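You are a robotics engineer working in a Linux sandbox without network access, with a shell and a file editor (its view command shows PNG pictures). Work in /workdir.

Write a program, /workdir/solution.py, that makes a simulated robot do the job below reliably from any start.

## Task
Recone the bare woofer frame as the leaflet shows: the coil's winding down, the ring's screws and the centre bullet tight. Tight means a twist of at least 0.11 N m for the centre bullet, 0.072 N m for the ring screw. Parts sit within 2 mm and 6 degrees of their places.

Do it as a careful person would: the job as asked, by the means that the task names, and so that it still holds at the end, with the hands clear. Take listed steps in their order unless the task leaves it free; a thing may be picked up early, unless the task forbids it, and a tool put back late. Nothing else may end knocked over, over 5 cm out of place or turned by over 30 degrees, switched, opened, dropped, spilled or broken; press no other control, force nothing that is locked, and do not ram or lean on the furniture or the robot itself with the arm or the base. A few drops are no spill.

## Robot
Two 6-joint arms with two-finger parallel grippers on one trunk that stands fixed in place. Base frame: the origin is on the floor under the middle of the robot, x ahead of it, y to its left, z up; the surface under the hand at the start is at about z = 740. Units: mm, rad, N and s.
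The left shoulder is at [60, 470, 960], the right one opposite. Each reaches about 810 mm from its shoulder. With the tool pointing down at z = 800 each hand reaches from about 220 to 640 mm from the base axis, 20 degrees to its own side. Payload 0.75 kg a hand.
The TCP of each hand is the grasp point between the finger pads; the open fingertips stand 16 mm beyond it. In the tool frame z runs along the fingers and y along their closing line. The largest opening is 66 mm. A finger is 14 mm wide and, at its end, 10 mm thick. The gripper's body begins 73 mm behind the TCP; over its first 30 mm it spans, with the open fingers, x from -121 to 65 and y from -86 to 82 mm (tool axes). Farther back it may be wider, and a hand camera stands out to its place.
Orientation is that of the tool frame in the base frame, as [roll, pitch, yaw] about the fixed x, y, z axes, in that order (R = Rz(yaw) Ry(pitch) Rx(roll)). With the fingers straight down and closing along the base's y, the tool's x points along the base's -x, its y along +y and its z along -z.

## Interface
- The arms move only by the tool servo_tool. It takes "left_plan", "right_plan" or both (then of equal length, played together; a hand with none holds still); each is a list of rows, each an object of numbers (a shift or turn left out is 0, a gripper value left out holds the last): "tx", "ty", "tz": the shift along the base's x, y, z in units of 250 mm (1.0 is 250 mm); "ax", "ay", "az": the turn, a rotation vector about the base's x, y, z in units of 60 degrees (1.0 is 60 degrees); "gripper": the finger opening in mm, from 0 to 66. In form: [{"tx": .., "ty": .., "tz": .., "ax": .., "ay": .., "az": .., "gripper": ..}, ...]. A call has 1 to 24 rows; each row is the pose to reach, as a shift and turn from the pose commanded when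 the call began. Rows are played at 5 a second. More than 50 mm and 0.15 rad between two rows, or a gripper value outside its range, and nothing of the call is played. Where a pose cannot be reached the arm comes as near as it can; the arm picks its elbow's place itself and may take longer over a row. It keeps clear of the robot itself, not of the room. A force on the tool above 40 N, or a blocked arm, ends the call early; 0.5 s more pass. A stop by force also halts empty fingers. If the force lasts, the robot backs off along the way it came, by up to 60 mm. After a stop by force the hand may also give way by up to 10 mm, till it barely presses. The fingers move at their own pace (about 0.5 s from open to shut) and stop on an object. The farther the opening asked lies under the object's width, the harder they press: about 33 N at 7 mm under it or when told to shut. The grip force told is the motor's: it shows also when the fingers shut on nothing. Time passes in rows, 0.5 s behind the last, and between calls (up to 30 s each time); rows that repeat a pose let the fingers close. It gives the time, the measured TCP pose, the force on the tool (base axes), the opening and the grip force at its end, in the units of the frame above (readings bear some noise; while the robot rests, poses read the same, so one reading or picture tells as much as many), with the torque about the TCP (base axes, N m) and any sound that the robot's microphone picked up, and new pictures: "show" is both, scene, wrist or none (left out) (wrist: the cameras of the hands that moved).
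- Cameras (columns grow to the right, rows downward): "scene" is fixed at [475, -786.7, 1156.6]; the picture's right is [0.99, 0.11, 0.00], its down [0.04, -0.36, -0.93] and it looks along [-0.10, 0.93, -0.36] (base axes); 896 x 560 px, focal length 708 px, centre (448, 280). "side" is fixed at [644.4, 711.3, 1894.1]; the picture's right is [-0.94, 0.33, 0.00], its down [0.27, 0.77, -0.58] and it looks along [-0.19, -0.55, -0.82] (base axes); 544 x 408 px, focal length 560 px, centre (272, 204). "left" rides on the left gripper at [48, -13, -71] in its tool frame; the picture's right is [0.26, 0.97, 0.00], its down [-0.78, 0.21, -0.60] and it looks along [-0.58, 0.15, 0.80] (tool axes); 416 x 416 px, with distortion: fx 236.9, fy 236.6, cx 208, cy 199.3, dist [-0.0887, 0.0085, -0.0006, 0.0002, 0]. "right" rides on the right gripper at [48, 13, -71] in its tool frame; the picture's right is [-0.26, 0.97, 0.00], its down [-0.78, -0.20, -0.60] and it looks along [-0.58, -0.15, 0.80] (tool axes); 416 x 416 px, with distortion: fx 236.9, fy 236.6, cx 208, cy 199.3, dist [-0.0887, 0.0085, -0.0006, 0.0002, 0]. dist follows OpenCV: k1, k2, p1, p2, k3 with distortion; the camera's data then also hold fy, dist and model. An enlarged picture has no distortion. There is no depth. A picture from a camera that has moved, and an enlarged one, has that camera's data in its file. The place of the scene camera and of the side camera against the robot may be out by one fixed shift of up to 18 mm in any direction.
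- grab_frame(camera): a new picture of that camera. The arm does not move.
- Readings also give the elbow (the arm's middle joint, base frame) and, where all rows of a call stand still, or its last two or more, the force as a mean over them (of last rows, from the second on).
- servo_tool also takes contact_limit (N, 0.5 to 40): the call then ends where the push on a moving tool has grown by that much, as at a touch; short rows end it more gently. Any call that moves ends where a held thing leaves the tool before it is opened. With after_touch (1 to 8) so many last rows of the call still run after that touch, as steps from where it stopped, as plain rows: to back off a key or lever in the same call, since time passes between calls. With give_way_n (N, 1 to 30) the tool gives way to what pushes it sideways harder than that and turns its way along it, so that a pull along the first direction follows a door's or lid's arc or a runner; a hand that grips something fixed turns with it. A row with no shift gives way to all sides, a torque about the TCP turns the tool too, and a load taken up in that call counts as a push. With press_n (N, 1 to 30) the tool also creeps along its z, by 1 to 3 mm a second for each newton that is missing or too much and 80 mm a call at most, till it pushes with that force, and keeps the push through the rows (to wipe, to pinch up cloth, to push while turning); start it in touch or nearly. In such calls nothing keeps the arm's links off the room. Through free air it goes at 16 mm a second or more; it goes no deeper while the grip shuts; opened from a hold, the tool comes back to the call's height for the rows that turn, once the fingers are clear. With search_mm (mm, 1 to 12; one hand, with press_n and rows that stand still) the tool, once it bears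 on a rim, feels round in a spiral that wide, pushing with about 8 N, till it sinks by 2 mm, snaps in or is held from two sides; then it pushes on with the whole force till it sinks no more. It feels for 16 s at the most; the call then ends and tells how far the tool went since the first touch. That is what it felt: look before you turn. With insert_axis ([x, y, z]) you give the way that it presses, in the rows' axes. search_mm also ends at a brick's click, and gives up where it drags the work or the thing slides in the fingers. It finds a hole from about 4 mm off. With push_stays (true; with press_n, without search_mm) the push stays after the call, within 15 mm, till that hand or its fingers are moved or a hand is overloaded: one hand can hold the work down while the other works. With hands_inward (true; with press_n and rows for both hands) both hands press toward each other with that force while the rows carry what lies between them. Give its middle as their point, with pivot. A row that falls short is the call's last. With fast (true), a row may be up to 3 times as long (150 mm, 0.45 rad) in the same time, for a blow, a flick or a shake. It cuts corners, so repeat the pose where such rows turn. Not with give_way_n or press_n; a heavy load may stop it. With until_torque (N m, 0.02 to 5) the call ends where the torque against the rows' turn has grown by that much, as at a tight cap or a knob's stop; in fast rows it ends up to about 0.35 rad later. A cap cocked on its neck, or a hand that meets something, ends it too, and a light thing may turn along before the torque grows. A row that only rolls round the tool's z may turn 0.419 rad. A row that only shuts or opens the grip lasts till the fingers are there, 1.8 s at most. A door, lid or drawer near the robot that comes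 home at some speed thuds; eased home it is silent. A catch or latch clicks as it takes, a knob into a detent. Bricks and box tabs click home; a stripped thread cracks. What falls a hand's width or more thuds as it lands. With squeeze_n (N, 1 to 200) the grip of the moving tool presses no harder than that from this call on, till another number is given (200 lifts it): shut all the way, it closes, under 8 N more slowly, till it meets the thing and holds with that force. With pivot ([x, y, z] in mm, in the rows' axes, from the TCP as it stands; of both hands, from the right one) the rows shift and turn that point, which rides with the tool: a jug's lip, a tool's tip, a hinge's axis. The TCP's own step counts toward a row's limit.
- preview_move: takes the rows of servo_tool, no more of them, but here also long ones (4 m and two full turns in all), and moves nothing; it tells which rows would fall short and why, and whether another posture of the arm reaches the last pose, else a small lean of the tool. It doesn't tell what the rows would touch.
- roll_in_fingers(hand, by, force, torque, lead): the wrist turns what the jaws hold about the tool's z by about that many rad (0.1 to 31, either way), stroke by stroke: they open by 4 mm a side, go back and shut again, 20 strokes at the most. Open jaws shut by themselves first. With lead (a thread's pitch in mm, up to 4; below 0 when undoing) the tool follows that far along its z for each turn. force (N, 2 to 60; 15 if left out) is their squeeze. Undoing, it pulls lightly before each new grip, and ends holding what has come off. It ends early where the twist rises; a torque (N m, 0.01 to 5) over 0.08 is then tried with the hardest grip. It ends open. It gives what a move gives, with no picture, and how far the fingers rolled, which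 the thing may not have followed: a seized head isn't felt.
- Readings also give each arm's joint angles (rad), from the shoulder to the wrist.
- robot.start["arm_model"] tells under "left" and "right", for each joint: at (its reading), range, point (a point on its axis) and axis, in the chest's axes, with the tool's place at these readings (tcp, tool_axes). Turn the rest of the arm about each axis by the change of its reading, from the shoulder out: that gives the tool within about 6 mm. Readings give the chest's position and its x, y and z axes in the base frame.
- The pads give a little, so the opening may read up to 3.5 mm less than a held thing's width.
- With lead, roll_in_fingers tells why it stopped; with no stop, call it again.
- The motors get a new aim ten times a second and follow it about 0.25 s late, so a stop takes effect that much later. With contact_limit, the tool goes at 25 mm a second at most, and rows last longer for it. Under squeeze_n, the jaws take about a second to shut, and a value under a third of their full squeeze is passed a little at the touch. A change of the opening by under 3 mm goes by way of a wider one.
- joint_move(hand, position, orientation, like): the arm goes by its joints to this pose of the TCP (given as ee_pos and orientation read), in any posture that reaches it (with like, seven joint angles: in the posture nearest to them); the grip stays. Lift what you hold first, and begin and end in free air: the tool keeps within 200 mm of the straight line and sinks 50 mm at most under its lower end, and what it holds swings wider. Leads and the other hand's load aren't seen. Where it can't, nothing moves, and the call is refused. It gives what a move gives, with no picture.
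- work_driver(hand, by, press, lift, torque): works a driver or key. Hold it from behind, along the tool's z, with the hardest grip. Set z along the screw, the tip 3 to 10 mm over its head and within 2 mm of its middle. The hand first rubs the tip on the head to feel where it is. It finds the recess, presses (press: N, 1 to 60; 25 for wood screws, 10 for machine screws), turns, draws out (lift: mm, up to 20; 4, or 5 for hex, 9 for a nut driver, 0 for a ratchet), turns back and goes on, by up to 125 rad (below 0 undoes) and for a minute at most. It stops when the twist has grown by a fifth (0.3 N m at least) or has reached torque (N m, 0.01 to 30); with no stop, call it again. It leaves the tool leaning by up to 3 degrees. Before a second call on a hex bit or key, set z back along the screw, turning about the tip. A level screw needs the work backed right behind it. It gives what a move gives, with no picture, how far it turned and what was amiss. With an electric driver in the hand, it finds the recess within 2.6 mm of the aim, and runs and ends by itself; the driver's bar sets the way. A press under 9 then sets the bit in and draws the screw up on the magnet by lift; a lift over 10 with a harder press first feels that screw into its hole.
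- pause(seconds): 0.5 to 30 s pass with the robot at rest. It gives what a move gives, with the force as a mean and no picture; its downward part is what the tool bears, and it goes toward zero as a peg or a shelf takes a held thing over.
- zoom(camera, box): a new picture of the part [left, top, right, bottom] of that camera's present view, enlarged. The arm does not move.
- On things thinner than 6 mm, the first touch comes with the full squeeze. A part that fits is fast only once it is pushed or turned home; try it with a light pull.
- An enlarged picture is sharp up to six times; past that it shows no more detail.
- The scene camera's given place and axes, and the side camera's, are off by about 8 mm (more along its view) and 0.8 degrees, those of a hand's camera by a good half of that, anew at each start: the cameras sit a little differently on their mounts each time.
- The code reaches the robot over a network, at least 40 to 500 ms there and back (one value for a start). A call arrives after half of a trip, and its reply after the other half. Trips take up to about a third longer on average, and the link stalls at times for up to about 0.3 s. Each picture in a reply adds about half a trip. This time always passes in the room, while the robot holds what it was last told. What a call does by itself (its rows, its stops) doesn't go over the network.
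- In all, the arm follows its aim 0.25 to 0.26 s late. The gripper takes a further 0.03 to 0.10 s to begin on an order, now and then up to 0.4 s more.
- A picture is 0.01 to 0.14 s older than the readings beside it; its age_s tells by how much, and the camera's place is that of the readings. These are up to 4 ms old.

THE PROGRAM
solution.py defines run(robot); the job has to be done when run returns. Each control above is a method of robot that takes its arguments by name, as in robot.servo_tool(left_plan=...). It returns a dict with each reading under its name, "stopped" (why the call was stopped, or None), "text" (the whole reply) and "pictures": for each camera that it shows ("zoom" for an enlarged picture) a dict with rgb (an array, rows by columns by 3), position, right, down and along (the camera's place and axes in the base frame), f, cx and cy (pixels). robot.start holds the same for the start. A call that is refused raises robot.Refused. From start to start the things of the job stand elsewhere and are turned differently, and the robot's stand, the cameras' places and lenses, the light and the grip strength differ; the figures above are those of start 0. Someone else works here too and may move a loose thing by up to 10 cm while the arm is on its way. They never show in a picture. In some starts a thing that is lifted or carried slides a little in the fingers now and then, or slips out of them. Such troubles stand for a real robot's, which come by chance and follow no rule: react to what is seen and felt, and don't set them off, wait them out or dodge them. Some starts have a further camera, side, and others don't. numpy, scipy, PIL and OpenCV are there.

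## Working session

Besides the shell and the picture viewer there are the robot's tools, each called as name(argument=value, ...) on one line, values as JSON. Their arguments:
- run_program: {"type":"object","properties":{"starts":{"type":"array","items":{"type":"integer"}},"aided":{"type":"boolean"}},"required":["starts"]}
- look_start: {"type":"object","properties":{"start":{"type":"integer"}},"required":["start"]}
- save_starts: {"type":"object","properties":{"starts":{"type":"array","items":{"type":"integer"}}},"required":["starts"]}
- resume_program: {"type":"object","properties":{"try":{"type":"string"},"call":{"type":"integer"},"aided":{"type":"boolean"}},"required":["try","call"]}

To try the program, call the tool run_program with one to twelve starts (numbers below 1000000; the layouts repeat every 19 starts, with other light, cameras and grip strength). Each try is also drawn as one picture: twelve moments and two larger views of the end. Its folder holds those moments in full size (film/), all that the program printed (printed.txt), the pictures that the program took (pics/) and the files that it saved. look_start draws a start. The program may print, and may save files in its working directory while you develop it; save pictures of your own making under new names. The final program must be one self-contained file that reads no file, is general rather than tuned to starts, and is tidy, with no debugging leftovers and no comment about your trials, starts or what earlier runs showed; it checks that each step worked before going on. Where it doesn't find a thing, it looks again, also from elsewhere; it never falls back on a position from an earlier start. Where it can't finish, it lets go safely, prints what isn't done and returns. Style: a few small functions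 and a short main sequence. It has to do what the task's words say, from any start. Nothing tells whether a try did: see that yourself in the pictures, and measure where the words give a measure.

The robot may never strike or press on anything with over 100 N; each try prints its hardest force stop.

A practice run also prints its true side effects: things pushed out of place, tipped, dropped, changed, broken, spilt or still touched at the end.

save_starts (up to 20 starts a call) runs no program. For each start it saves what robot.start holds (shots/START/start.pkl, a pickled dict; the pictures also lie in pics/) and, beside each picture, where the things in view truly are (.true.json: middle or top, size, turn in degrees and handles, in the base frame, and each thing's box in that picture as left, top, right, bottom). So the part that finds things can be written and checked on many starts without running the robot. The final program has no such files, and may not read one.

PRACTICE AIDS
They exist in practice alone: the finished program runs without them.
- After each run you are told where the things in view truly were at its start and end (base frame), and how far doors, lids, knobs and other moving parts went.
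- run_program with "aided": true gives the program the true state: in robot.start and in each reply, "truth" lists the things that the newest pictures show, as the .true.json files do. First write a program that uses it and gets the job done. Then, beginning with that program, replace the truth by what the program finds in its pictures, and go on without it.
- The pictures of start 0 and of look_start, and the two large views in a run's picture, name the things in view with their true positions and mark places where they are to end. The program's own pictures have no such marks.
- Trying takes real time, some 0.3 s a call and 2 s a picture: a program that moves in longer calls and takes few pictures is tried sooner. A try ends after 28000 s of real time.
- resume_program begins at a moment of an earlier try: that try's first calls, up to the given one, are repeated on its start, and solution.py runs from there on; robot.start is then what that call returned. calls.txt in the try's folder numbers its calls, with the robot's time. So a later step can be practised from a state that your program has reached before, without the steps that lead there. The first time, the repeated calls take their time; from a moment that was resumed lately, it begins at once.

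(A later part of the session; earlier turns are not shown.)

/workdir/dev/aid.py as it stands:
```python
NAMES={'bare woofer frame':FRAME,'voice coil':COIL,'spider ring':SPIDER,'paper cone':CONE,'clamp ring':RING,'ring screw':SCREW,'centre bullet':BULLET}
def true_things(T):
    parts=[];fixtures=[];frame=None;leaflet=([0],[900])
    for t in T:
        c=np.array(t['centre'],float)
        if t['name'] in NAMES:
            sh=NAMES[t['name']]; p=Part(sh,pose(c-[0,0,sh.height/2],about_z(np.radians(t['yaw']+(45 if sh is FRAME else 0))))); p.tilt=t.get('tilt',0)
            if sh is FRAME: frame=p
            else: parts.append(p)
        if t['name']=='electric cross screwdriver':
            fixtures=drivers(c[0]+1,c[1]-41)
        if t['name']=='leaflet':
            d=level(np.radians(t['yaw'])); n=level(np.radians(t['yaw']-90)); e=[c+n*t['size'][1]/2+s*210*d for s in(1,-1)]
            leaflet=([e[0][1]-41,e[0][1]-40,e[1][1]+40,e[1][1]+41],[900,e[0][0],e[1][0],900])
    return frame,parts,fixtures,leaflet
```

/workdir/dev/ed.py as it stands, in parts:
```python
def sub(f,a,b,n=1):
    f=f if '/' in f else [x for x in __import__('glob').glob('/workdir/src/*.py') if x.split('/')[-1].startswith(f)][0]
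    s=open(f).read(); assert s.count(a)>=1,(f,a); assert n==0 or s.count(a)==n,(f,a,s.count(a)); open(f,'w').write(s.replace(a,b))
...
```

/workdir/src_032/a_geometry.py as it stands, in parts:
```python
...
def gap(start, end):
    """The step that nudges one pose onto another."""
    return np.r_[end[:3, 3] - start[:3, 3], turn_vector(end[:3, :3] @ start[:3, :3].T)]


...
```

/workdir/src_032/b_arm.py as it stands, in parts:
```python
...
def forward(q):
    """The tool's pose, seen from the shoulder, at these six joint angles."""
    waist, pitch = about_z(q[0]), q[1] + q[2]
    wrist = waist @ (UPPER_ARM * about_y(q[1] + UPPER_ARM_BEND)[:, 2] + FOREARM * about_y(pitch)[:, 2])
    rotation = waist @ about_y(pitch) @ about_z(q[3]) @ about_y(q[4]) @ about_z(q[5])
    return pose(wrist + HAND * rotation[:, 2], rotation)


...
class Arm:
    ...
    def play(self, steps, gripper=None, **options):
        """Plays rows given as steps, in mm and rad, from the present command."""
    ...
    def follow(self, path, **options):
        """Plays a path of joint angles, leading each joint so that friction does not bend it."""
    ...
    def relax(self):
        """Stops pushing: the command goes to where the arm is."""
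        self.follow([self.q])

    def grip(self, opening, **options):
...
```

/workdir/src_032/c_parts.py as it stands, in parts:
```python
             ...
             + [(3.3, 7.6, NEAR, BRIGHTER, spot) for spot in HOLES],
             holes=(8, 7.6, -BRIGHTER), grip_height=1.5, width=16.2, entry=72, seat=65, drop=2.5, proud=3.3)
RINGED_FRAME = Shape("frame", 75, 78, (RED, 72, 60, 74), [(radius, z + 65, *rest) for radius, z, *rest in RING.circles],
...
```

```bash
cd /workdir; cat dev/q72.py; echo ------; cat dev/e20.py; echo ------; cat dev/trace.py; echo -----; cat dev/lib.py; echo ----; cat dev/ed.py; echo ---; cat dev/flt.sh; cat build.sh
```

```text
exec(open('/workdir/dev/light.py').read())
D=pickle.load(open('dev/gauge.pkl','rb'))
def pivoted(held):
    head=placed(held,[0,0,15.5]); tip=held[:3,3]; R=turn(np.cross(head-tip,head*[1,0,1]-tip)/15.5**2)@held[:3,:3]
    return pose(head*[1,0,1]-R@[0,0,15.5],R)
tilt=lambda at:np.degrees(np.arccos(min(1,at[2,2])))
res={}
for name,prior,spread in (('old',lambda h:squared(h,[0,0,13]),[1.5,.6,.5,.02,.06,0]),('sq wide',lambda h:squared(h,[0,0,13]),[1.5,.6,.5,.06,.06,0]),('pivot',pivoted,[1.5,.6,.5,.02,.06,0]),('pivot wide',pivoted,[1.5,.6,.5,.06,.06,0]),('keep wide',lambda h:shifted(h,-placed(h,[0,0,15.5])*[0,1,0]),[1.5,.6,.5,.06,.06,0])):
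    E=[]
    for d in D:
        held=prior(inv(d['grip'])@d['before']); row=[]
        for s in d['views'][:3]:
            p=Part(SCREW,s['tool']@held); q=refit(p,[view(s)],np.array(spread),axes=s['tool'][:3,:3]); held=inv(s['tool'])@p.at
            row.append((tilt(p.at),s['truth'].get('tilt',0) if s['truth'] else np.nan,q,np.degrees(np.arcsin(held[1,2]))))
        E.append(row)
    res[name]=E; e=np.array([r[-1][0]-r[-1][1] for r in E]); print(name,'rms',np.sqrt(np.nanmean(e**2)).round(2),'share',np.mean([r[-1][2] for r in E]).round(2))
for i,d in enumerate(D):
    h=inv(d['grip'])@d['before']
    print(d['run'][9:],d['pick'],'y0 %.1f lean %3.0f'%(placed(h,[0,0,15.5])[1],np.degrees(np.arctan2(-h[0,2],-h[2,2]))),'true',res['old'][i][-1][1],' | '.join('%.0f (%.0f) %.2f'%(res[k][i][-1][0],res[k][i][-1][3],res[k][i][-1][2]) for k in res))
------
# the full job, traced; with aid, the truth is logged after some strokes
def near_state(room,arm,why):
    T=truth_now(G['R'],room.other(arm).name); c=arm.tool()[:3,3]; F=T.get('frame',[None])[0]
    S=[t for t in T.get('screw',[])+T.get('bullet',[]) if norm((t['centre']-c)[:2])<14 and t['centre'][2]>790]
    say('   ST',why,[short(t) for t in S+[F] if t],[(t['yaw']-F['yaw'])%360 for t in S if F])
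_stroke=stroke
def stroke(arm,part,*a):
    r=_stroke(arm,part,*a); why=f'turned {part.turned:.2f} held {r[0]}'
    if 'truth' in G['R'].start: near_state(G['room'],arm,why)
    else: say('   ST',why,[],[])
    return r
_run=run
def run(robot): recorded(robot,_run)
------
def true_of(R,shape):
    return [t for t in R.last.get('truth',[]) if NAMES.get(t['name']) is shape or (shape is RINGED_FRAME and NAMES.get(t['name']) is FRAME)]
def short(t): return f"{t['centre']} y{t['yaw']:.0f} t{t.get('tilt',0)}"
def truth_now(R,camera='scene'):
    T={}
    for t in R.grab_frame(camera=camera).get('truth',[]):
        if t['name'] in NAMES: T.setdefault(NAMES[t['name']].name,[]).append(t)
    return T
def told(p): return f"{p.shape.name} {p.middle().round(1)} t{np.degrees(np.arccos(np.clip(p.at[2,2],-1,1))):.0f}" if p else 'None'
_refit=refit
def refit(part,views,spread,reaches=(4,2,1,.5),least=None,axes=np.eye(3)):
    was=part.at; q=_refit(part,views,spread,reaches,least,axes); g=gap(was,part.at); who=sys._getframe(1).f_code.co_name
    if who=='<listcomp>': who=sys._getframe(2).f_code.co_name
    if who=='settle': who=sys._getframe(2).f_code.co_name.replace('<listcomp>','recognise')+'/s'
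    if (least or 1)>.1 and who not in('sight','sight/s'):
        T=true_of(views[0].arm.robot,part.shape) if not who.startswith('find') else []
        t=min(T,key=lambda t:norm(t['centre']-part.middle())) if T else None
        say('  fit',who,part.shape.name,[v.call for v in views][-3:],g[:3],np.degrees(g[3:]).round(1),round(q,2),'at',part.middle().round(1),*(['true',short(t)] if t else []))
        if not who.startswith('find'):
            for v in views: TAGS.append((f'{who} {part.shape.name}{"+" if part.shape is RINGED_FRAME else ""} {q:.2f}',v.call,part.at))
    return q
_vi=View.__init__
def _init(s,arm,*a,**k): _vi(s,arm,*a,**k); s.call=len(arm.robot.log)-1
View.__init__=_init
_c=Arm.stride
def _stride(a,goal,way,sink):
    r=_c(a,goal,way,sink); f=a.load.at if a.load else pose(TIP); g=gap(goal@f,a.tool()@f); say('      c',len(a.robot.log)-1,round(sink,1),g[:3].round(1),round(np.degrees(norm(g[3:])),1),a.force.round(),round(a.lag[1]*1000)); return r
Arm.stride=_stride
_d=Arm.approach
def _approach(a,*p,**k): r=_d(a,*p,**k); say('    approach',sys._getframe(1).f_code.co_name,round(r,2)); return r
Arm.approach=_approach
_n=Arm.note
def _note(a,r):
    _n(a,r); x=[l for l in r.get('text','').split('\n') if not l.startswith(('left_','right_','clock','chest','left joints','right joints','stops so','truth'))]
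    if x and hasattr(a,'mount'): say('    !!',len(a.robot.log)-1,[l[:150] for l in x])
    if time.time()-G['t0']>G.get('limit',4500): say('TIME UP'); raise SystemExit
    return r
Arm.note=_note
_g=Arm.grip
def _grip(a,o,**k):
    r=_g(a,o,**k)
    if o==0: say('    grip',len(a.robot.log)-1,a.opening,r[a.name+'_finger_force'])
    return r
Arm.grip=_grip
def traced(name,show):
    f=globals()[name]
    def g(*a,**k):
        R=G['R']; say('>',name,len(R.log),'t',R.last['clock'],'w',round(time.time()-G['t0']),'cpu',round(time.process_time()),*[x.name if isinstance(x,(Shape,Arm)) else told(x) if isinstance(x,Part) else x.round() for x in a if isinstance(x,(Shape,Arm,Part)) or getattr(x,'shape',0)==(3,)])
        try: r=f(*a,**k)
        except Trouble as t: say('< TROUBLE',name,t); raise
        if show: say('<',name,show(r,*a))
        return r
    globals()[name]=g
traced('plan',lambda r,*a:f"{r[0].name} {told(r[1])} tilt {np.degrees(np.arccos(-r[2][2,2])):.0f} span {r[0].span(r[1].at@r[2]):.0f} place {told(r[3]) if isinstance(r[3],Part) else r[3]}")
traced('survey',lambda r,room:[(p.shape.name,p.middle().round().tolist()) for p in room.parts]+[np.round(room.fixtures[:1]).tolist(),room.leaflet[1].min(),len(room.free)])
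traced('calibrate',lambda r,room,*a:[np.round([np.median(abs(e.misses(room.woofer.at,a.error))) for e in a.sightings],1).tolist() for a in room.arms])
traced('take_stance',lambda r,*a:f"{r[0].name} z {placed(r[1],[0,0,16])[2]:.1f} sweep {r[2]:.1f} span {r[0].span(r[0].tool()):.0f} tilt {np.degrees(np.arccos(min(1,-r[0].tool()[2,2]))):.0f}")
for _name in('sighted','examine'): traced(_name,lambda r,*a:told(r))
for _name in('pick','insert','tighten','set_down','find_frame','gather','draw_near'): traced(_name,None)
_roll=roll
def roll(arm,angle,opening,*p,**k):
    r=_roll(arm,angle,opening,*p,**k); T=arm.tool()
    say('    roll',len(arm.robot.log)-1,round(angle,2),round(r,3),k,'tw %.2f'%(np.array(arm.reply[arm.name+'_moment'])@T[:3,2]),'STOP'*bool(arm.reply['stopped']),placed(T,[0,0,16]),arm.force,arm.opening); return r
_ri=Room.__init__
def _rinit(s,r): G['room']=s; _ri(s,r)
Room.__init__=_rinit
def recorded(robot,job):
    R=G['R']=Rec(robot); G['t0']=time.time()
    try: job(R)
    except SystemExit: print('TIME UP')
    finally: say('END t',R.last['clock'],'w',round(time.time()-G['t0'])); finish(R,G['room'])
_h=Arm.hover
def _hover(a,goal,*p,**k):
    m=gap(goal,a.tool())[:3]; n=len(a.robot.log); _h(a,goal,*p,**k); g=gap(goal,a.tool()); say('      h',n,len(a.robot.log)-n,m,'->',g[:3],round(np.degrees(norm(g[3:])),1),(a.lag*1000).round()[:5])
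Arm.hover=_hover
-----
# offline use of the library
import sys,pickle,glob,json; sys.path.insert(0,'/workdir/dev'); sys.path.insert(0,'/workdir')
for f in sorted(glob.glob('/workdir/src/[a-y]_*.py'))+['/workdir/dev/aid.py']: exec(compile(open(f).read(),f,'exec'))
from load import load
from mont import mont
np.set_printoptions(precision=2,suppress=True,linewidth=200)
SH={s.name:s for s in(FRAME,COIL,SPIDER,CONE,RING,SCREW,BULLET,HOLE)}; SH['frame+']=RINGED_FRAME
class Fake:
    def __init__(s,log):
        s.start=dict(log[0][2]); s.start['pictures']={c:dict(p,rgb=np.zeros((416,416,3),np.uint8)) for c,p in s.start['pictures'].items()}
    def zoom(s,**k): return {'pictures':{'zoom':s.next}}
def truth(log,name): return [t for t in log[0][2]['truth'] if name in t['name']]
def draw(v,shape=None,at=None,k=2,edges=True):
    im=cv2.resize(v.rgb,None,fx=k,fy=k,interpolation=cv2.INTER_CUBIC); m=cv2.resize(np.isnan(v.colours[...,0]).astype(np.uint8),None,fx=k,fy=k)
    cv2.drawContours(im,cv2.findContours(m,0,1)[0],-1,(255,0,255),1)
    if shape is not None:
        P,_,_=shape.outline((inv(at)@v.camera())[:3,3])
        for u in v.pixels(placed(at,P)): cv2.circle(im,tuple(np.round((u+.5)*k-.5).astype(int).tolist()),1,(0,255,255),-1)
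        if edges:
            for u in Edges(v,Part(shape,at),at,.5).found: cv2.circle(im,tuple(np.round((u+.5)*k-.5).astype(int).tolist()),1,(255,0,0),-1)
    return im
class Views(dict):
    def __missing__(s,c):
        p=s.P[c]; p['rgb']=cv2.imdecode(np.frombuffer(p['jpg'],np.uint8),1)[...,::-1].copy(); s.R.next=p; a=s.arms[p['cam']]; a.note(p['read']); v=View(a,[0]*4); v.call=c; v.opening=a.opening; v.read=p['read']; s[c]=v; return v
from PIL import Image
def session(run):
    run=run if '/' in run else '/workdir/runs/'+run
    log,P=load(run); R=Fake(log); arms={n:Arm(R,n) for n in('left','right')}; err,F=pickle.load(open(run+'/cal.pkl','rb'))
    arms['left'].error,arms['right'].error=err
    V=Views(); V.R=R; V.arms=arms; V.P={p['call']:p for p in P if p['cam'] in arms and 'dist' not in p}
    try: tags=pickle.load(open(run+'/tags.pkl','rb'))
    except Exception: tags=[]
    return log,arms,F,V,tags
----
def sub(f,a,b,n=1):
    f=f if '/' in f else [x for x in __import__('glob').glob('/workdir/src/*.py') if x.split('/')[-1].startswith(f)][0]
    s=open(f).read(); assert s.count(a)>=1,(f,a); assert n==0 or s.count(a)==n,(f,a,s.count(a)); open(f,'w').write(s.replace(a,b))
def cut(f,start,end,new):
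    f=f if '/' in f else [x for x in __import__('glob').glob('/workdir/src/*.py') if x.split('/')[-1].startswith(f)][0]
    s=open(f).read(); a=s.index(start); b=s.index(end,a) if end else len(s); open(f,'w').write(s[:a]+new+s[b:])
---
#!/bin/bash
# flt.sh run from to : condensed out.txt between two call numbers
awk -v a=$2 -v b=$3 '/^> /{if($3+0>=a)f=1; if($3+0>b)exit} f' runs/$1/out.txt | grep -v "watch_woofer/s" | awk '/fit gauge_grip|fit recognise/{k=$4 $5; if(k==p&&($0~/0\. 0\. 0\.\] 0\.0/||!ALL))next; p=k} {print}' ALL=$4 | cut -c1-170
#!/bin/bash
# build.sh: final program;  build.sh dev/eN.py: program + recorder + experiment
cd /workdir; if [ -n "$1" ]; then cat src/*.py dev/rec.py dev/aid.py dev/trace.py "$@" > solution.py; else cat src/*.py > solution.py; fi; python3 -m py_compile solution.py
```

```bash
cd /workdir; cat dev/mock.py; echo -----; cat dev/q64.py; ls; ls runs 2>/dev/null | tail -30
```

```text
# kinematic dry run of the whole program with vision replaced by the truth
import sys,pickle,glob,time
for f in sorted(glob.glob('/workdir/src/*.py'))+['/workdir/dev/aid.py']: exec(compile(open(f).read(),f,'exec'))
np.set_printoptions(precision=2,suppress=True,linewidth=200)
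LAY=pickle.load(open('/workdir/dev/layouts.pkl','rb'))
class Mock:
    Refused=KeyError
    def __init__(s,k):
        s.start=pickle.load(open(f'/workdir/shots/{k}/start.pkl','rb')); s.r=dict(s.start); s.clock=0; s.calls=0; s.worst=(0,''); s.span=0; s.turned=0; s.q={}
        s.T={n:pose(s.r[n+'_ee_pos'],Rotation.from_euler('xyz',s.r[n+'_orientation']).as_matrix()) for n in('left','right')}
        for n in s.T: s.r[n+'_wrist_force']=[0,0,0]; s.r[n+'_moment']=np.zeros(3)
        s.frame,s.parts,s.fix,s.leaf=true_things(LAY[k])
    def out(s,stopped=None):
        for a in ROOM.arms:
            n=a.name; qc=backward(shifted(s.T[n],-a.shoulder)); q=s.q[n]=np.clip(s.q.get(n,qc),qc-LEAD_UP,qc+LEAD_DOWN); T=shifted(forward(q),a.shoulder)
            w=np.linalg.solve(jacobian(q).T,np.r_[-(qc-q)[:5]/JOINT_GIVE[:5],0]); s.r[n+'_wrist_force']=w[:3]*1000; s.r[n+'_moment']=w[3:]+np.cross(HAND*T[:3,2],w[:3])
            s.r[n+'_ee_pos']=T[:3,3].copy(); s.r[n+'_orientation']=Rotation.from_matrix(T[:3,:3]).as_euler('xyz')
        s.calls+=1; return dict(s.r,stopped=stopped)
    def joint_move(s,**k): s.T[k['hand']]=pose(k['position'],Rotation.from_euler('xyz',k['orientation']).as_matrix()); return s.out()
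    def servo_tool(s,**k):
        n='left' if 'left_plan' in k else 'right'; rows=k[n+'_plan']; assert 0<len(rows)<=24; T0=P=s.T[n]; s.clock+=.2*len(rows)+.8; a=[a for a in ROOM.arms if a.name==n][0]
        if 'until_torque' in k and s.turned>3: return s.out('torque')
        for r in rows:
            T=nudged(T0,np.array([r[x] for x in('tx','ty','tz','ax','ay','az')])*ROW_UNITS); g=gap(P,T)
            pure=norm(np.cross(g[3:],P[:3,2]))<1e-3 and norm(g[:3])<1e-6
            assert norm(g[:3])<=50 and norm(g[3:])<=(.419 if pure else .15),(g,sys._getframe(2).f_code.co_name); P=T
            if 'until_torque' in k: s.turned+=norm(g[3:])
            if 'gripper' in r: s.r[n+'_gripper_width']=r['gripper'] or WIDTH[0]-.7
            s.span=max(s.span,a.span(T)); qc=backward(shifted(T,-a.shoulder)); s.q[n]=np.clip(s.q.get(n,qc),qc-LEAD_UP,qc+LEAD_DOWN)
            if r is rows[-1] or len(rows)>3:
                posts=np.array(s.fix+[p.post() for p in s.parts if p is not CUR[0] and p.at is not None]+([s.frame.post()] if norm(T[:2,3]-s.frame.at[:2,3])>110 or T[2,3]>880 else []))
                pts=hand_points(a,T,s.r[n+'_gripper_width']); keep=ROOM.leaflet; ROOM.leaflet=s.leaf
                c=ROOM.crowding(pts,posts,10); ROOM.leaflet=keep
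                if c>s.worst[0]: s.worst=(float(round(c,2)),CUR[0] and CUR[0].shape.name,[f.f_code.co_name for f in(sys._getframe(3),sys._getframe(4))],T[:3,3].round())
        s.T[n]=P; return s.out()
class View:
    def __init__(s,arm,box): s.arm=arm; arm.robot.clock+=.5
    def blank(s,p): pass
def refit(part,*a,**k): return 1.
settle=refit
def hole_angle(*a): return 0.
def upend(*a): return False
SIGHTS=[]
def sight(arm,room): SIGHTS.append(arm.name[0])
def adjust(*a): pass
_cal=calibrate
def calibrate(room,n,d):
    try: _cal(room,n,d)
    except Trouble as t: assert 'agree' in str(t),t
def find(shape,views,count=1,**k): return [Part(FRAME,R.frame.at)] if shape is FRAME else [p for p in R.parts if p.shape is shape and p.at[2,2]>.9][:count]
def spots(views,shape,fallen=False): return [np.r_[p.middle()[:2],BENCH] for p in R.parts if p.shape is shape and p not in ROOM.parts]
def recognise(shape,poses,views,sunk=0):
    P=[p for p in R.parts if p.shape is shape and norm((p.middle()-poses[0][:3,3])[:2])<10]; return P[0] if P else None
def find_drivers(v): return R.fix
def find_leaflet(v): return R.leaf
def find_free_spots(v):
    S=PLAN[60:190:25, 180:570:25].reshape(-1,3)+BENCH*UP; posts=np.array(R.fix+[p.post() for p in R.parts+[R.frame]])
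    return [s for s in S if not ROOM.crowding(s[None],posts,40)]
WIDTH=[0];CUR=[None]
_room=Room.__init__
def _ri(s,r):
    global ROOM; ROOM=s; _room(s,r)
Room.__init__=_ri
_plan=plan
def plan(room,parts,places):
    arm,part,grip,w=_plan(room,parts,places); WIDTH[0]=part.shape.width; CUR[0]=part
    c=easiest(arm,room,part,grip)[0]; c2=easiest(arm,room,w if isinstance(w,Part) else Part(part.shape,room.woofer.at@places[w]),inv(squared(inv(grip),placed(grip,TIP))),parts)[0]; O.extend(['SKEW']*int(abs(grip[2,1])>.1))
    O.append(f"{part.shape.name[:3]}{'_'*int(part.at[2,2]<.9)} {arm.name[0]} t{np.degrees(np.arccos(-grip[2,2])):.0f}{'y%.0f'%np.degrees(heading((part.at@grip)[:3,2]))*int(c>1)} {c:.1f}+{c2:.1f}{' RELAY'*isinstance(w,Part)}"); return arm,part,grip,w
_pick=pick
def pick(arm,room,part,grip): _pick(arm,room,part,grip); R.parts.remove(part)
_sd=set_down
def set_down(arm,room,part): CUR[0]=part; _sd(arm,room,part); R.parts.append(part)
_ts=take_stance
def take_stance(room,part):
    WIDTH[0]=part.shape.width; R.turned=0; R.end=part.shape.thread
    arm,tool,sweep=_ts(room,part); O.append(f"[{arm.name[0]} {sweep:.1f} t{np.degrees(np.arccos(min(1,-arm.tool()[2,2]))):.0f} s{arm.span(arm.tool()):.0f}]"); return arm,tool,sweep
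_dn=draw_near
def draw_near(room,part): WIDTH[0]=RING.width; was=room.woofer.at; _dn(room,part); R.frame.at=room.woofer.at; WIDTH[0]=part.shape.width; O.append(f'DRAW {norm(gap(was,room.woofer.at)[:3]):.0f}')
def topple(R,k):
    rng=np.random.default_rng(k)
    for sh in TOPPLE:
        p=[p for p in R.parts if p.shape is SH[sh]][rng.integers(4 if sh=='screw' else 1)]; p.at=list(p.shape.resting(np.r_[p.middle()[:2],BENCH],24))[1+rng.integers(24)]
SH={s.name:s for s in(COIL,SCREW,BULLET)}; TOPPLE=[a for a in sys.argv[1:] if a in SH]
for k in [int(a) for a in sys.argv[1:] if a not in SH]:
    R=Mock(k%19); O=[]; SIGHTS.clear(); t0=time.time(); CUR[0]=None; topple(R,k); run(R)
    print(k,' | '.join(O),'\n    sim',round(R.clock),'calls',R.calls,'sights',len(SIGHTS),'span',round(R.span),'worst',R.worst,'cpu',round(time.time()-t0),flush=True)
-----
# plan only: a toppled part at random places of each layout, after the earlier parts are in
import sys; A=sys.argv[1:]; sys.argv=sys.argv[:1]
exec(open('/workdir/dev/mock.py').read())
sh=SH[A[0]]; rng=np.random.default_rng(int(A[1])); out=[]
for n in range(int(A[2])):
    k=rng.integers(19); R=Mock(k); room=Room(R); O=[]
    for a in room.arms: a.load=None
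    room.woofer,room.fixtures,room.leaflet=R.frame,R.fix,R.leaf
    if sh is not COIL: R.parts=[p for p in R.parts if p.shape in(SCREW,BULLET) and (sh is SCREW or p.shape is BULLET)]; room.woofer.shape=RINGED_FRAME
    room.parts=list(R.parts); room.free=find_free_spots(0); c=room.loose(sh); p=c[rng.integers(len(c))]
    for _ in range(50):
        spot=np.r_[p.middle()[:2],BENCH]+level(rng.uniform(0,6.3))*rng.uniform(0,100)
        if spot[0]>275 and spot[0]<620 and not room.crowding(spot[None],room.posts([p]),sh.height/2+12): break
    p.at=list(sh.resting(spot,24))[1+rng.integers(24)]; places=[pose((INSERTS[rng.integers(4)] if sh is SCREW else 0)+sh.seat*UP)]; t0=time.time()
    try:
        for step in range(3):
            arm,part,grip,w=plan(room,[p],places)
            if not isinstance(w,Part): break
            room.parts.remove(p); p=w; room.parts.append(p)
    except Trouble as t: O.append('FAIL')
    print(k,spot[:2].round(),' | '.join(O),round(time.time()-t0),flush=True)
__pycache__
build.sh
dev
mont.py
pics
runs
shots
solution.py
src
src_026
src_028
src_029
src_030
src_032
start0
v
030_start48
030_start49
030_start51
030_start52
030_start54
030_start55
031_start38
031_start39
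031_start40
031_start41
031_start42
031_start43
031_start44
031_start45
031_start46
031_start47
031_start48
031_start49
032_start57
032_start59
032_start60
032_start64
032_start65
032_start66
032_start67
032_start68
032_start69
032_start72
032_start73
032_start75
```

```bash
cd /workdir; cat > /tmp/e1.py <<'EOF'
exec(open('/workdir/dev/ed.py').read())
sub('b','''        """Stops pushing: the command goes to where the arm is."""
        self.follow([self.q])
''','''        """Stops pushing: the command goes most of the way to where the arm is."""
        step = 0.6 * gap(forward(self.q + self.lag), forward(self.q))
        self.play([step / 2, step, step])
''')
sub('c','drop=2.5, proud=3.3)','drop=2.5, proud=6.2)')
EOF
python3 /tmp/e1.py; for r in 59 75 65 66 69; do echo == $r; cat runs/032_start$r/printed.txt | grep -i "trying\|stopped"; grep -n "TROUBLE\|!!" runs/032_start$r/out.txt | grep -v "torque" | cut -c1-220; done
```

```text
== 59
Trying again: the ring slipped out of the fingers.
Trying again: the fingers missed the screw.
203:    !! 279 ['stopped in row 6 (right hand): the held thing left the tool; the commanded pose is now the measured one']
204:< TROUBLE pick the ring slipped out of the fingers
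816:    !! 902 ['stopped in row 8 (left hand): the held thing left the tool; the commanded pose is now the measured one']
822:< TROUBLE tighten the fingers missed the screw
== 75
Trying again: the fingers missed the screw.
80:    !! 173 ['stopped in row 1 (left hand): the force on the tool passed its limit at 40 N (the readings are from after the stop); the commanded pose is now the mea']
808:< TROUBLE tighten the fingers missed the screw
== 65
Trying again: the bullet has not gone all the way down.
1001:< TROUBLE tighten the bullet has not gone all the way down
== 66
Trying again: the screw is no longer under the hand.
285:< TROUBLE pick the screw is no longer under the hand
== 69
Trying again: the spider slipped out of the fingers.
Trying again: the ring does not go down to its seat.
103:    !! 186 ['stopped in row 7 (left hand): the held thing left the tool; the commanded pose is now the measured one']
104:< TROUBLE insert the spider slipped out of the fingers
349:< TROUBLE insert the ring does not go down to its seat
```

```bash
cd /workdir; sed -n 770,850p runs/032_start59/out.txt | grep -v "watch_woofer/s" | cut -c1-190; echo; echo =====75; sed -n 70,90p runs/032_start75/out.txt | cut -c1-190;  sed -n 775,830p runs/032_start75/out.txt | grep -v "watch_woofer/s"| cut -c1-190
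```

```text
    grip 848 7.8 28.6
    roll 849 3.6 3.581 {} tw 0.02  [325.4   71.09 814.41] [ 2.5 -6.5  5.4] 7.8
   ST turned 25.12 held False ['[326.0, 66.0, 809.0] y41 t0', '[375.0, 114.0, 776.0] y179 t0'] [222.0]
    roll 851 -3.58 -3.548 {} tw 0.04  [325.66  71.59 814.32] [-8.  10.7 -0.5] 14.8
      h 852 3 [-1.96  0.09  2.11] -> [0.32 0.61 2.63] 0.3 [-1.  8. -2. -3.  4.]
    grip 855 7.8 29.3
    roll 856 3.6 3.596 {} tw -0.01  [324.81  71.13 814.44] [-2.9  2.5  2.5] 7.8
   ST turned 28.72 held False ['[326.0, 67.0, 809.0] y-165 t0', '[375.0, 114.0, 776.0] y179 t0'] [16.0]
    roll 858 -3.59 -3.581 {} tw -0.01  [327.31  72.22 813.85] [ 1.5 -2.2  1.4] 14.6
      h 859 1 [-0.29  0.7   2.11] -> [0.01 0.21 1.98] 0.3 [ 0.  1.  6. -3. -5.]
    grip 860 7.8 29.2
    roll 861 3.6 3.576 {} tw -0.05  [325.05  71.13 813.33] [ 2.2 -4.4  4.5] 7.8
   ST turned 32.30 held False ['[326.0, 67.0, 809.0] y-10 t0', '[375.0, 114.0, 776.0] y179 t0'] [171.0]
    roll 863 -3.58 -3.552 {} tw 0.05  [326.73  71.44 813.12] [-7.5  9.2 -1. ] 14.8
      h 864 1 [-0.95 -0.08  1.85] -> [-0.55  0.12  2.06] 0.4 [ 2.  3. -1. -3. -4.]
    grip 865 7.9 29.2
    !! 866 ['stopped in row 9 (left hand): the torque grew by the amount asked; the commanded pose is now the measured one']
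    roll 866 3.6 2.548 {'until_torque': 0.03} tw 0.02 STOP [326.21  70.68 813.1 ] [ 4.7 -7.   1.1] 7.9
    roll 868 1.05 1.037 {} tw -0.06  [325.96  71.19 813.12] [ 2.8 -4.6  3.7] 7.8
   ST turned 34.84 held True ['[326.0, 66.0, 808.0] y146 t0', '[375.0, 114.0, 776.0] y180 t0'] [326.0]
    roll 870 -3.58 -3.557 {} tw 0.04  [326.98  71.13 813.31] [ 1.4 -2.3  1.6] 14.9
      h 871 4 [-0.74 -0.37  2.37] -> [-0.85 -0.18  2.38] 0.2 [ 1.  4. -2. -2.  0.]
    grip 875 7.8 29.1
    !! 876 ['stopped in row 6 (left hand): the torque grew by the amount asked; the commanded pose is now the measured one']
    roll 876 3.6 1.127 {'until_torque': 0.03} tw 0.05 STOP [326.63  70.66 813.09] [ 4.3 -7.2  1.8] 7.8
    roll 878 2.4 2.377 {} tw -0.10  [325.98  70.65 813.1 ] [-1.4  2.9  0.1] 7.8
   ST turned 35.97 held True ['[326.0, 66.0, 808.0] y-32 t0', '[374.0, 114.0, 776.0] y180 t0'] [148.0]
    roll 880 -3.51 -3.467 {} tw -0.03  [328.04  72.04 813.03] [-3.1  4.6  2.7] 14.9
      h 881 1 [0.33 0.53 2.23] -> [0.43 0.53 2.23] 0.5 [ 1.  8. -5. -2.  5.]
    grip 882 7.9 29.5
    !! 883 ['stopped in row 6 (left hand): the torque grew by the amount asked; the commanded pose is now the measured one']
    roll 883 3.6 1.092 {'until_torque': 0.03} tw 0.04 STOP [327.43  70.22 813.18] [ 3.  -6.8  5.4] 8.0
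    roll 885 2.4 2.389 {} tw -0.11  [325.85  70.76 812.91] [ 2.2 -4.1  0.9] 7.8
   ST turned 37.06 held True ['[326.0, 66.0, 808.0] y-35 t0', '[374.0, 114.0, 776.0] y180 t0'] [145.0]
    roll 887 -3.48 -3.461 {} tw -0.02  [327.95  71.69 813.21] [ 2.4 -1.5  1.6] 14.8
      h 888 1 [0.23 0.23 2.56] -> [0.33 0.33 2.56] 0.3 [ 0.  9. -3. -3.  5.]
    grip 889 7.9 28.8
    !! 890 ['stopped in row 6 (left hand): the torque grew by the amount asked; the commanded pose is now the measured one']
    roll 890 3.6 1.095 {'until_torque': 0.03} tw 0.09 STOP [327.72  70.32 813.18] [ 3.8 -5.   2.6] 7.9
    roll 892 2.4 2.38 {} tw -0.19  [325.71  70.65 812.99] [  8.2 -14.    4.9] 7.9
   ST turned 38.16 held True ['[326.0, 66.0, 808.0] y-36 t0', '[374.0, 114.0, 776.0] y180 t0'] [144.0]
    roll 894 -3.47 -3.439 {} tw -0.02  [328.6   72.35 812.91] [-0.9  2.8  2.1] 14.8
      h 895 4 [0.9  0.92 2.4 ] -> [1.11 0.43 2.48] 0.4 [-2.  8.  0. -2. -5.]
    grip 899 7.7 29.1
    !! 900 ['stopped in row 4 (left hand): the torque grew by the amount asked; the commanded pose is now the measured one']
    roll 900 3.6 0.062 {'until_torque': 0.03} tw 0.16 STOP [329.1   71.31 813.07] [ 5.6 -5.4  4.2] 7.9
    !! 902 ['stopped in row 8 (left hand): the held thing left the tool; the commanded pose is now the measured one']
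    roll 902 2.4 2.308 {} tw -0.05 STOP [325.85  68.6  813.62] [ 4.3 -7.4  0.4] 0.3
   ST turned 38.22 held True ['[319.0, 74.0, 808.0] y-42 t0', '[372.0, 117.0, 776.0] y174 t0'] [144.0]
    roll 904 -2.37 -2.356 {} tw 0.17  [333.31  74.83 813.45] [ 4.8  0.2 -1.9] 15.2
      h 905 4 [5.38 3.28 2.95] -> [4.18 5.27 3.24] 18.6 [ -9.   9. -12.  -4.   7.]
    grip 909 0.0 23.0
< TROUBLE tighten the fingers missed the screw
> tighten 913 t 1352.8 w 2734 cpu 77 screw [ -0. -68.  73.] t0
> take_stance 913 t 1352.8 w 2734 cpu 77 screw [ -0. -68.  73.] t0
  fit watch_woofer frame [916, 917] [-0.01  0.2   0.  ] [0. 0. 0.] 0.57 at [361.5 119.3 779. ] true [362.0, 114.0, 776.0] y172 t0
      c 919 3.9 [ 0.1 -1.4 16.2] 0.4 [  9. -13.  -1.] -19
      c 920 3.9 [ 0.  -0.7 14.3] 0.6 [  9. -13.  -2.] -19
      c 921 4.6 [ 0.  -0.8 12.6] 0.9 [ 5. -9. -1.] -12
      c 922 4.0 [ 0.1 -1.  12.6] 0.9 [ 2. -5.  2.] -2
      c 923 4.0 [ 0.1 -1.  12.4] 0.9 [ 0. -1.  3.] 8
      c 924 3.9 [ 0.7 -1.2 10.9] 1.1 [-4.  5.  4.] 18
      c 925 3.5 [ 0.6 -1.   7.4] 1.0 [-2.  4.  3.] 15
      c 926 3.4 [-0.1  0.1  4.1] 0.5 [-1.  2.  5.] 14
      c 927 3.6 [-0.2  0.8 -1.9] 0.3 [-8. 11.  2.] 17
    approach take_stance -1.92
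< take_stance left z 815.5 sweep 3.6 span 469 tilt 0
      h 929 4 [-0.32  0.96  2.99] -> [0.08 0.16 2.86] 0.2 [ 1.  6.  2. -2. -1.]
    grip 933 7.6 29.0
    !! 934 ['stopped in row 6 (left hand): the torque grew by the amount asked; the commanded pose is now the measured one']
    roll 934 3.6 1.09 {'until_torque': 0.03} tw 0.03 STOP [308.02  77.53 813.35] [ 5.7 -7.2  2.2] 7.6
    roll 936 2.4 2.39 {} tw -0.12  [305.38  77.17 813.27] [-3.4  1.9  5.5] 7.6
   ST turned 39.29 held True ['[307.0, 73.0, 808.0] y-45 t0', '[361.0, 114.0, 776.0] y172 t0'] [143.0]
    roll 938 -3.47 -3.433 {} tw 0.04  [306.9   77.07 813.16] [-2.7  2.1  2. ] 14.6
      h 939 1 [-0.9  -0.54  2.66] -> [-0.52 -0.35  2.76] 0.5 [-0.  5.  2. -1. -2.]
    grip 940 7.9 29.0
    !! 941 ['stopped in row 5 (left hand): the torque grew by the amount asked; the commanded pose is now the measured one']
    roll 941 3.6 0.265 {'until_torque': 0.03} tw 0.06 STOP [307.6   77.56 813.17] [ 5.8 -6.7  3. ] 7.9
    roll 943 2.4 2.388 {} tw -0.04  [306.61  76.77 812.86] [-2.   2.5  1.8] 7.9
   ST turned 39.55 held True ['[307.0, 73.0, 808.0] y-45 t0', '[361.0, 114.0, 776.0] y172 t0'] [143.0]

=====75
  fit pick spider [163] [ 0.65 -0.82  0.  ] [ 0.  0. -0.] 0.95 at [344.7 282.6 754. ] true [341.0, 283.0, 754.0] y-87 t0
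  fit pick spider [165] [0.29 0.07 0.  ] [0. 0. 0.] 0.95 at [345.  282.7 754. ] true [341.0, 283.0, 754.0] y-87 t0
      c 166 4.3 [ 0.3 -1.3 17.4] 0.6 [ 2. -1.  8.] 16
      c 167 4.4 [-0.4 -0.8 12.8] 0.4 [ 0. -1.  6.] 12
      c 168 4.3 [-0.4 -0.7  8.4] 0.3 [ 1. -0.  7.] 14
      c 169 4.2 [-0.4 -0.3  4.6] 0.2 [ 2. -3.  7.] 15
      c 170 4.6 [-0.9 -0.1  1.6] 0.1 [-8.  4. 10.] 26
      c 171 1.6 [-0.8 -0.1  1.4] 0.1 [-10.   3.  16.] 42
      c 172 1.4 [-0.7 -0.1  1.4] 0.1 [-6.  1. 18.] 44
    approach pick 1.37
    !! 173 ['stopped in row 1 (left hand): the force on the tool passed its limit at 40 N (the readings are from after the stop); the commanded pose is now the mea']
    grip 173 38.7 0.0
    grip 174 35.5 20.8
  fit gauge_grip spider [176] [ 0.69 -0.91  0.87] [0.1 0.5 0. ] 0.99 at [345.4 284.1 782.6] true [342.0, 284.0, 782.0] y-88 t1
  fit gauge_grip spider [176] [ 0.68 -0.91  3.88] [0.1 0.5 0. ] 0.99 at [345.4 284.1 782.6] true [342.0, 284.0, 782.0] y-88 t1
  fit gauge_grip spider [176] [ 0.7  -0.91  6.84] [0.1 0.5 0. ] 0.99 at [345.4 284.1 782.6] true [342.0, 284.0, 782.0] y-88 t1
  fit gauge_grip spider [176] [0. 0. 0.] [0. 0. 0.] 0.0 at [344.7 285.  772.7] true [342.0, 284.0, 782.0] y-88 t1
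> insert 177 t 330.1 w 377 cpu 31 left
  fit watch_woofer/s frame [179] [0.05 0.04 0.  ] [ 0.  0. -0.] 0.87 at [361.    0.6 776. ] true [359.0, 1.0, 776.0] y-8 t0
  fit watch_woofer frame [179, 180] [0.26 0.03 0.  ] [ 0.  0. -0.] 0.81 at [360.9   0.7 776. ] true [359.0, 1.0, 776.0] y-8 t0
  fit gauge_grip spider [181, 182] [ 1.17  0.21 -0.44] [-0.2 -0.8 -0. ] 0.62 at [361.    4.9 847.7] true [359.0, 5.0, 848.0] y-111 t0
   ST turned 25.13 held False ['[422.0, 34.0, 811.0] y-71 t0', '[368.0, -7.0, 776.0] y-8 t0'] [297.0]
    roll 904 -3.59 -3.574 {} tw 0.04  [422.45  31.96 813.87] [10.  -9.9 -0.1] 15.1
      h 905 1 [-0.55 -1.09  1.66] -> [-0.51 -0.19  1.69] 0.3 [-1.  5. -2.  3.  6.]
    grip 906 7.9 21.2
    roll 907 3.6 3.581 {} tw -0.05  [425.08  34.35 813.9 ] [-3.8  6.  -0.6] 7.9
   ST turned 28.71 held False ['[423.0, 34.0, 810.0] y88 t0', '[368.0, -6.0, 776.0] y-9 t0'] [97.0]
    roll 909 -3.58 -3.55 {} tw 0.05  [422.62  33.54 814.32] [ 3.2 -3.5  1.3] 15.1
      h 910 3 [-0.32  0.46  2.58] -> [0.19 0.54 2.03] 0.2 [-2.  6. 11.  2. -5.]
    grip 913 8.2 21.1
    roll 914 3.6 3.592 {} tw -0.01  [424.1   34.89 813.8 ] [-4.2  4.2  1.6] 8.2
   ST turned 32.30 held False ['[422.0, 35.0, 810.0] y-116 t0', '[368.0, -6.0, 776.0] y-8 t0'] [252.0]
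    roll 916 -3.59 -3.574 {} tw -0.05  [422.85  33.69 814.25] [-11.   12.8   0. ] 14.9
      h 917 1 [-0.08  0.55  2.98] -> [0.09 0.36 2.45] 0.3 [-1. 19. 17. -4. -4.]
    grip 918 8.1 21.0
    roll 919 3.6 3.581 {'until_torque': 0.03} tw -0.02  [423.97  35.25 813.96] [-1.9  4.1  2.1] 8.0
   ST turned 35.88 held False ['[422.0, 35.0, 809.0] y44 t0', '[368.0, -6.0, 776.0] y-8 t0'] [52.0]
    roll 921 -3.58 -3.559 {} tw 0.08  [417.66  29.89 813.98] [-4.8  2.7  3.2] 15.2
      h 922 4 [-5.17 -3.2   3.17] -> [-3.17 -2.31  3.  ] 0.5 [ 6. 22. 10. -1. -5.]
    grip 926 7.9 20.7
    !! 927 ['stopped in row 4 (left hand): the torque grew by the amount asked; the commanded pose is now the measured one']
    roll 927 3.6 0.071 {'until_torque': 0.03} tw 0.02 STOP [420.67  31.3  813.89] [ 0.2 -1.  -0.1] 7.8
    roll 929 2.4 2.396 {} tw -0.02  [426.09  37.67 813.86] [ 9.1 -6.8  5.7] 7.9
   ST turned 35.96 held True ['[425.0, 33.0, 809.0] y-77 t0', '[369.0, -5.0, 776.0] y-10 t0'] [293.0]
    roll 931 -2.46 -2.433 {} tw 0.06  [418.85  30.35 813.67] [-1.6 -1.   3.5] 15.4
      h 932 4 [-3.99 -2.69  2.87] -> [-3.78 -2.8   2.89] 0.7 [ 3. 16.  2. -0.  5.]
    grip 936 7.4 20.9
    !! 937 ['stopped in row 4 (left hand): the torque grew by the amount asked; the commanded pose is now the measured one']
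    roll 937 3.6 0.045 {'until_torque': 0.03} tw -0.02 STOP [418.42  30.02 813.75] [-3.2  2.6  0.2] 0.1
    roll 939 2.4 2.39 {} tw 0.02  [422.47  34.95 813.96] [-2.5  3.   6.1] 0.1
   ST turned 36.00 held True ['[435.0, 30.0, 809.0] y-70 t0', '[375.0, -1.0, 776.0] y-17 t0'] [307.0]
    roll 941 -2.43 -2.409 {} tw 0.13  [420.56  31.94 813.77] [ 0.6 -1.8  2.5] 15.5
      h 942 4 [-2.35 -1.12  2.98] -> [-2.37 -1.53  2.88] 0.4 [ 4. 14.  9. -0. -4.]
    grip 946 0.0 16.9
< TROUBLE tighten the fingers missed the screw
> tighten 950 t 1435.3 w 3583 cpu 71 screw [68.  0. 73.] t0
> take_stance 950 t 1435.3 w 3583 cpu 71 screw [68.  0. 73.] t0
  fit watch_woofer frame [954, 955] [0.39 0.23 0.  ] [0.  0.  0.9] 0.7 at [381.   1. 779.] true [379.0, 1.0, 776.0] y-21 t0
      c 957 4.4 [ 1.9 -0.7 22.1] 0.8 [ 7. -7.  6.] 16
      c 958 4.3 [ 1.9  0.1 18. ] 0.7 [ 7. -7.  6.] 16
      c 959 4.4 [ 0.6  1.3 12. ] 0.3 [ 8. -7.  5.] 12
      c 960 3.8 [0.5 0.5 9.5] 0.5 [ 8. -7.  5.] 14
      c 961 4.5 [-0.3  0.7  4.1] 0.2 [-0.  2.  4.] 14
      c 962 3.6 [ 0.5 -0.3  2.3] 0.3 [ 2. -2.  6.] 19
      c 963 1.8 [ 0.3 -0.3  0.8] 0.4 [-0.  1.  4.] 18
    approach take_stance 0.83
< take_stance left z 815.5 sweep 3.6 span 588 tilt 0
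      h 965 3 [-0.43 -0.82  5.  ] -> [-0.22 -0.29  2.96] 0.1 [ 1. 16.  5. -5. -0.]
    grip 968 7.9 21.2
    !! 969 ['stopped in row 11 (left hand): the torque grew by the amount asked; the commanded pose is now the measured one']
    roll 969 3.6 3.555 {'until_torque': 0.03} tw 0.06 STOP [442.66  28.18 813.72] [ 9.1 -8.5  3.9] 8.0
    roll 971 0.1 0.09 {} tw -0.13  [442.58  28.09 813.74] [-9.3  9.4  2.6] 8.0
   ST turned 39.56 held True ['[441.0, 28.0, 809.0] y84 t0', '[379.0, 1.0, 776.0] y-21 t0'] [105.0]
    roll 973 -3.64 -3.613 {} tw -0.02  [443.12  28.91 813.88] [-20.   21.4  -0.3] 15.1
      h 974 4 [0.   0.21 3.38] -> [-0.78  0.23  3.34] 0.2 [ 0. 19.  3.  2. -0.]
    grip 978 8.0 21.5
```

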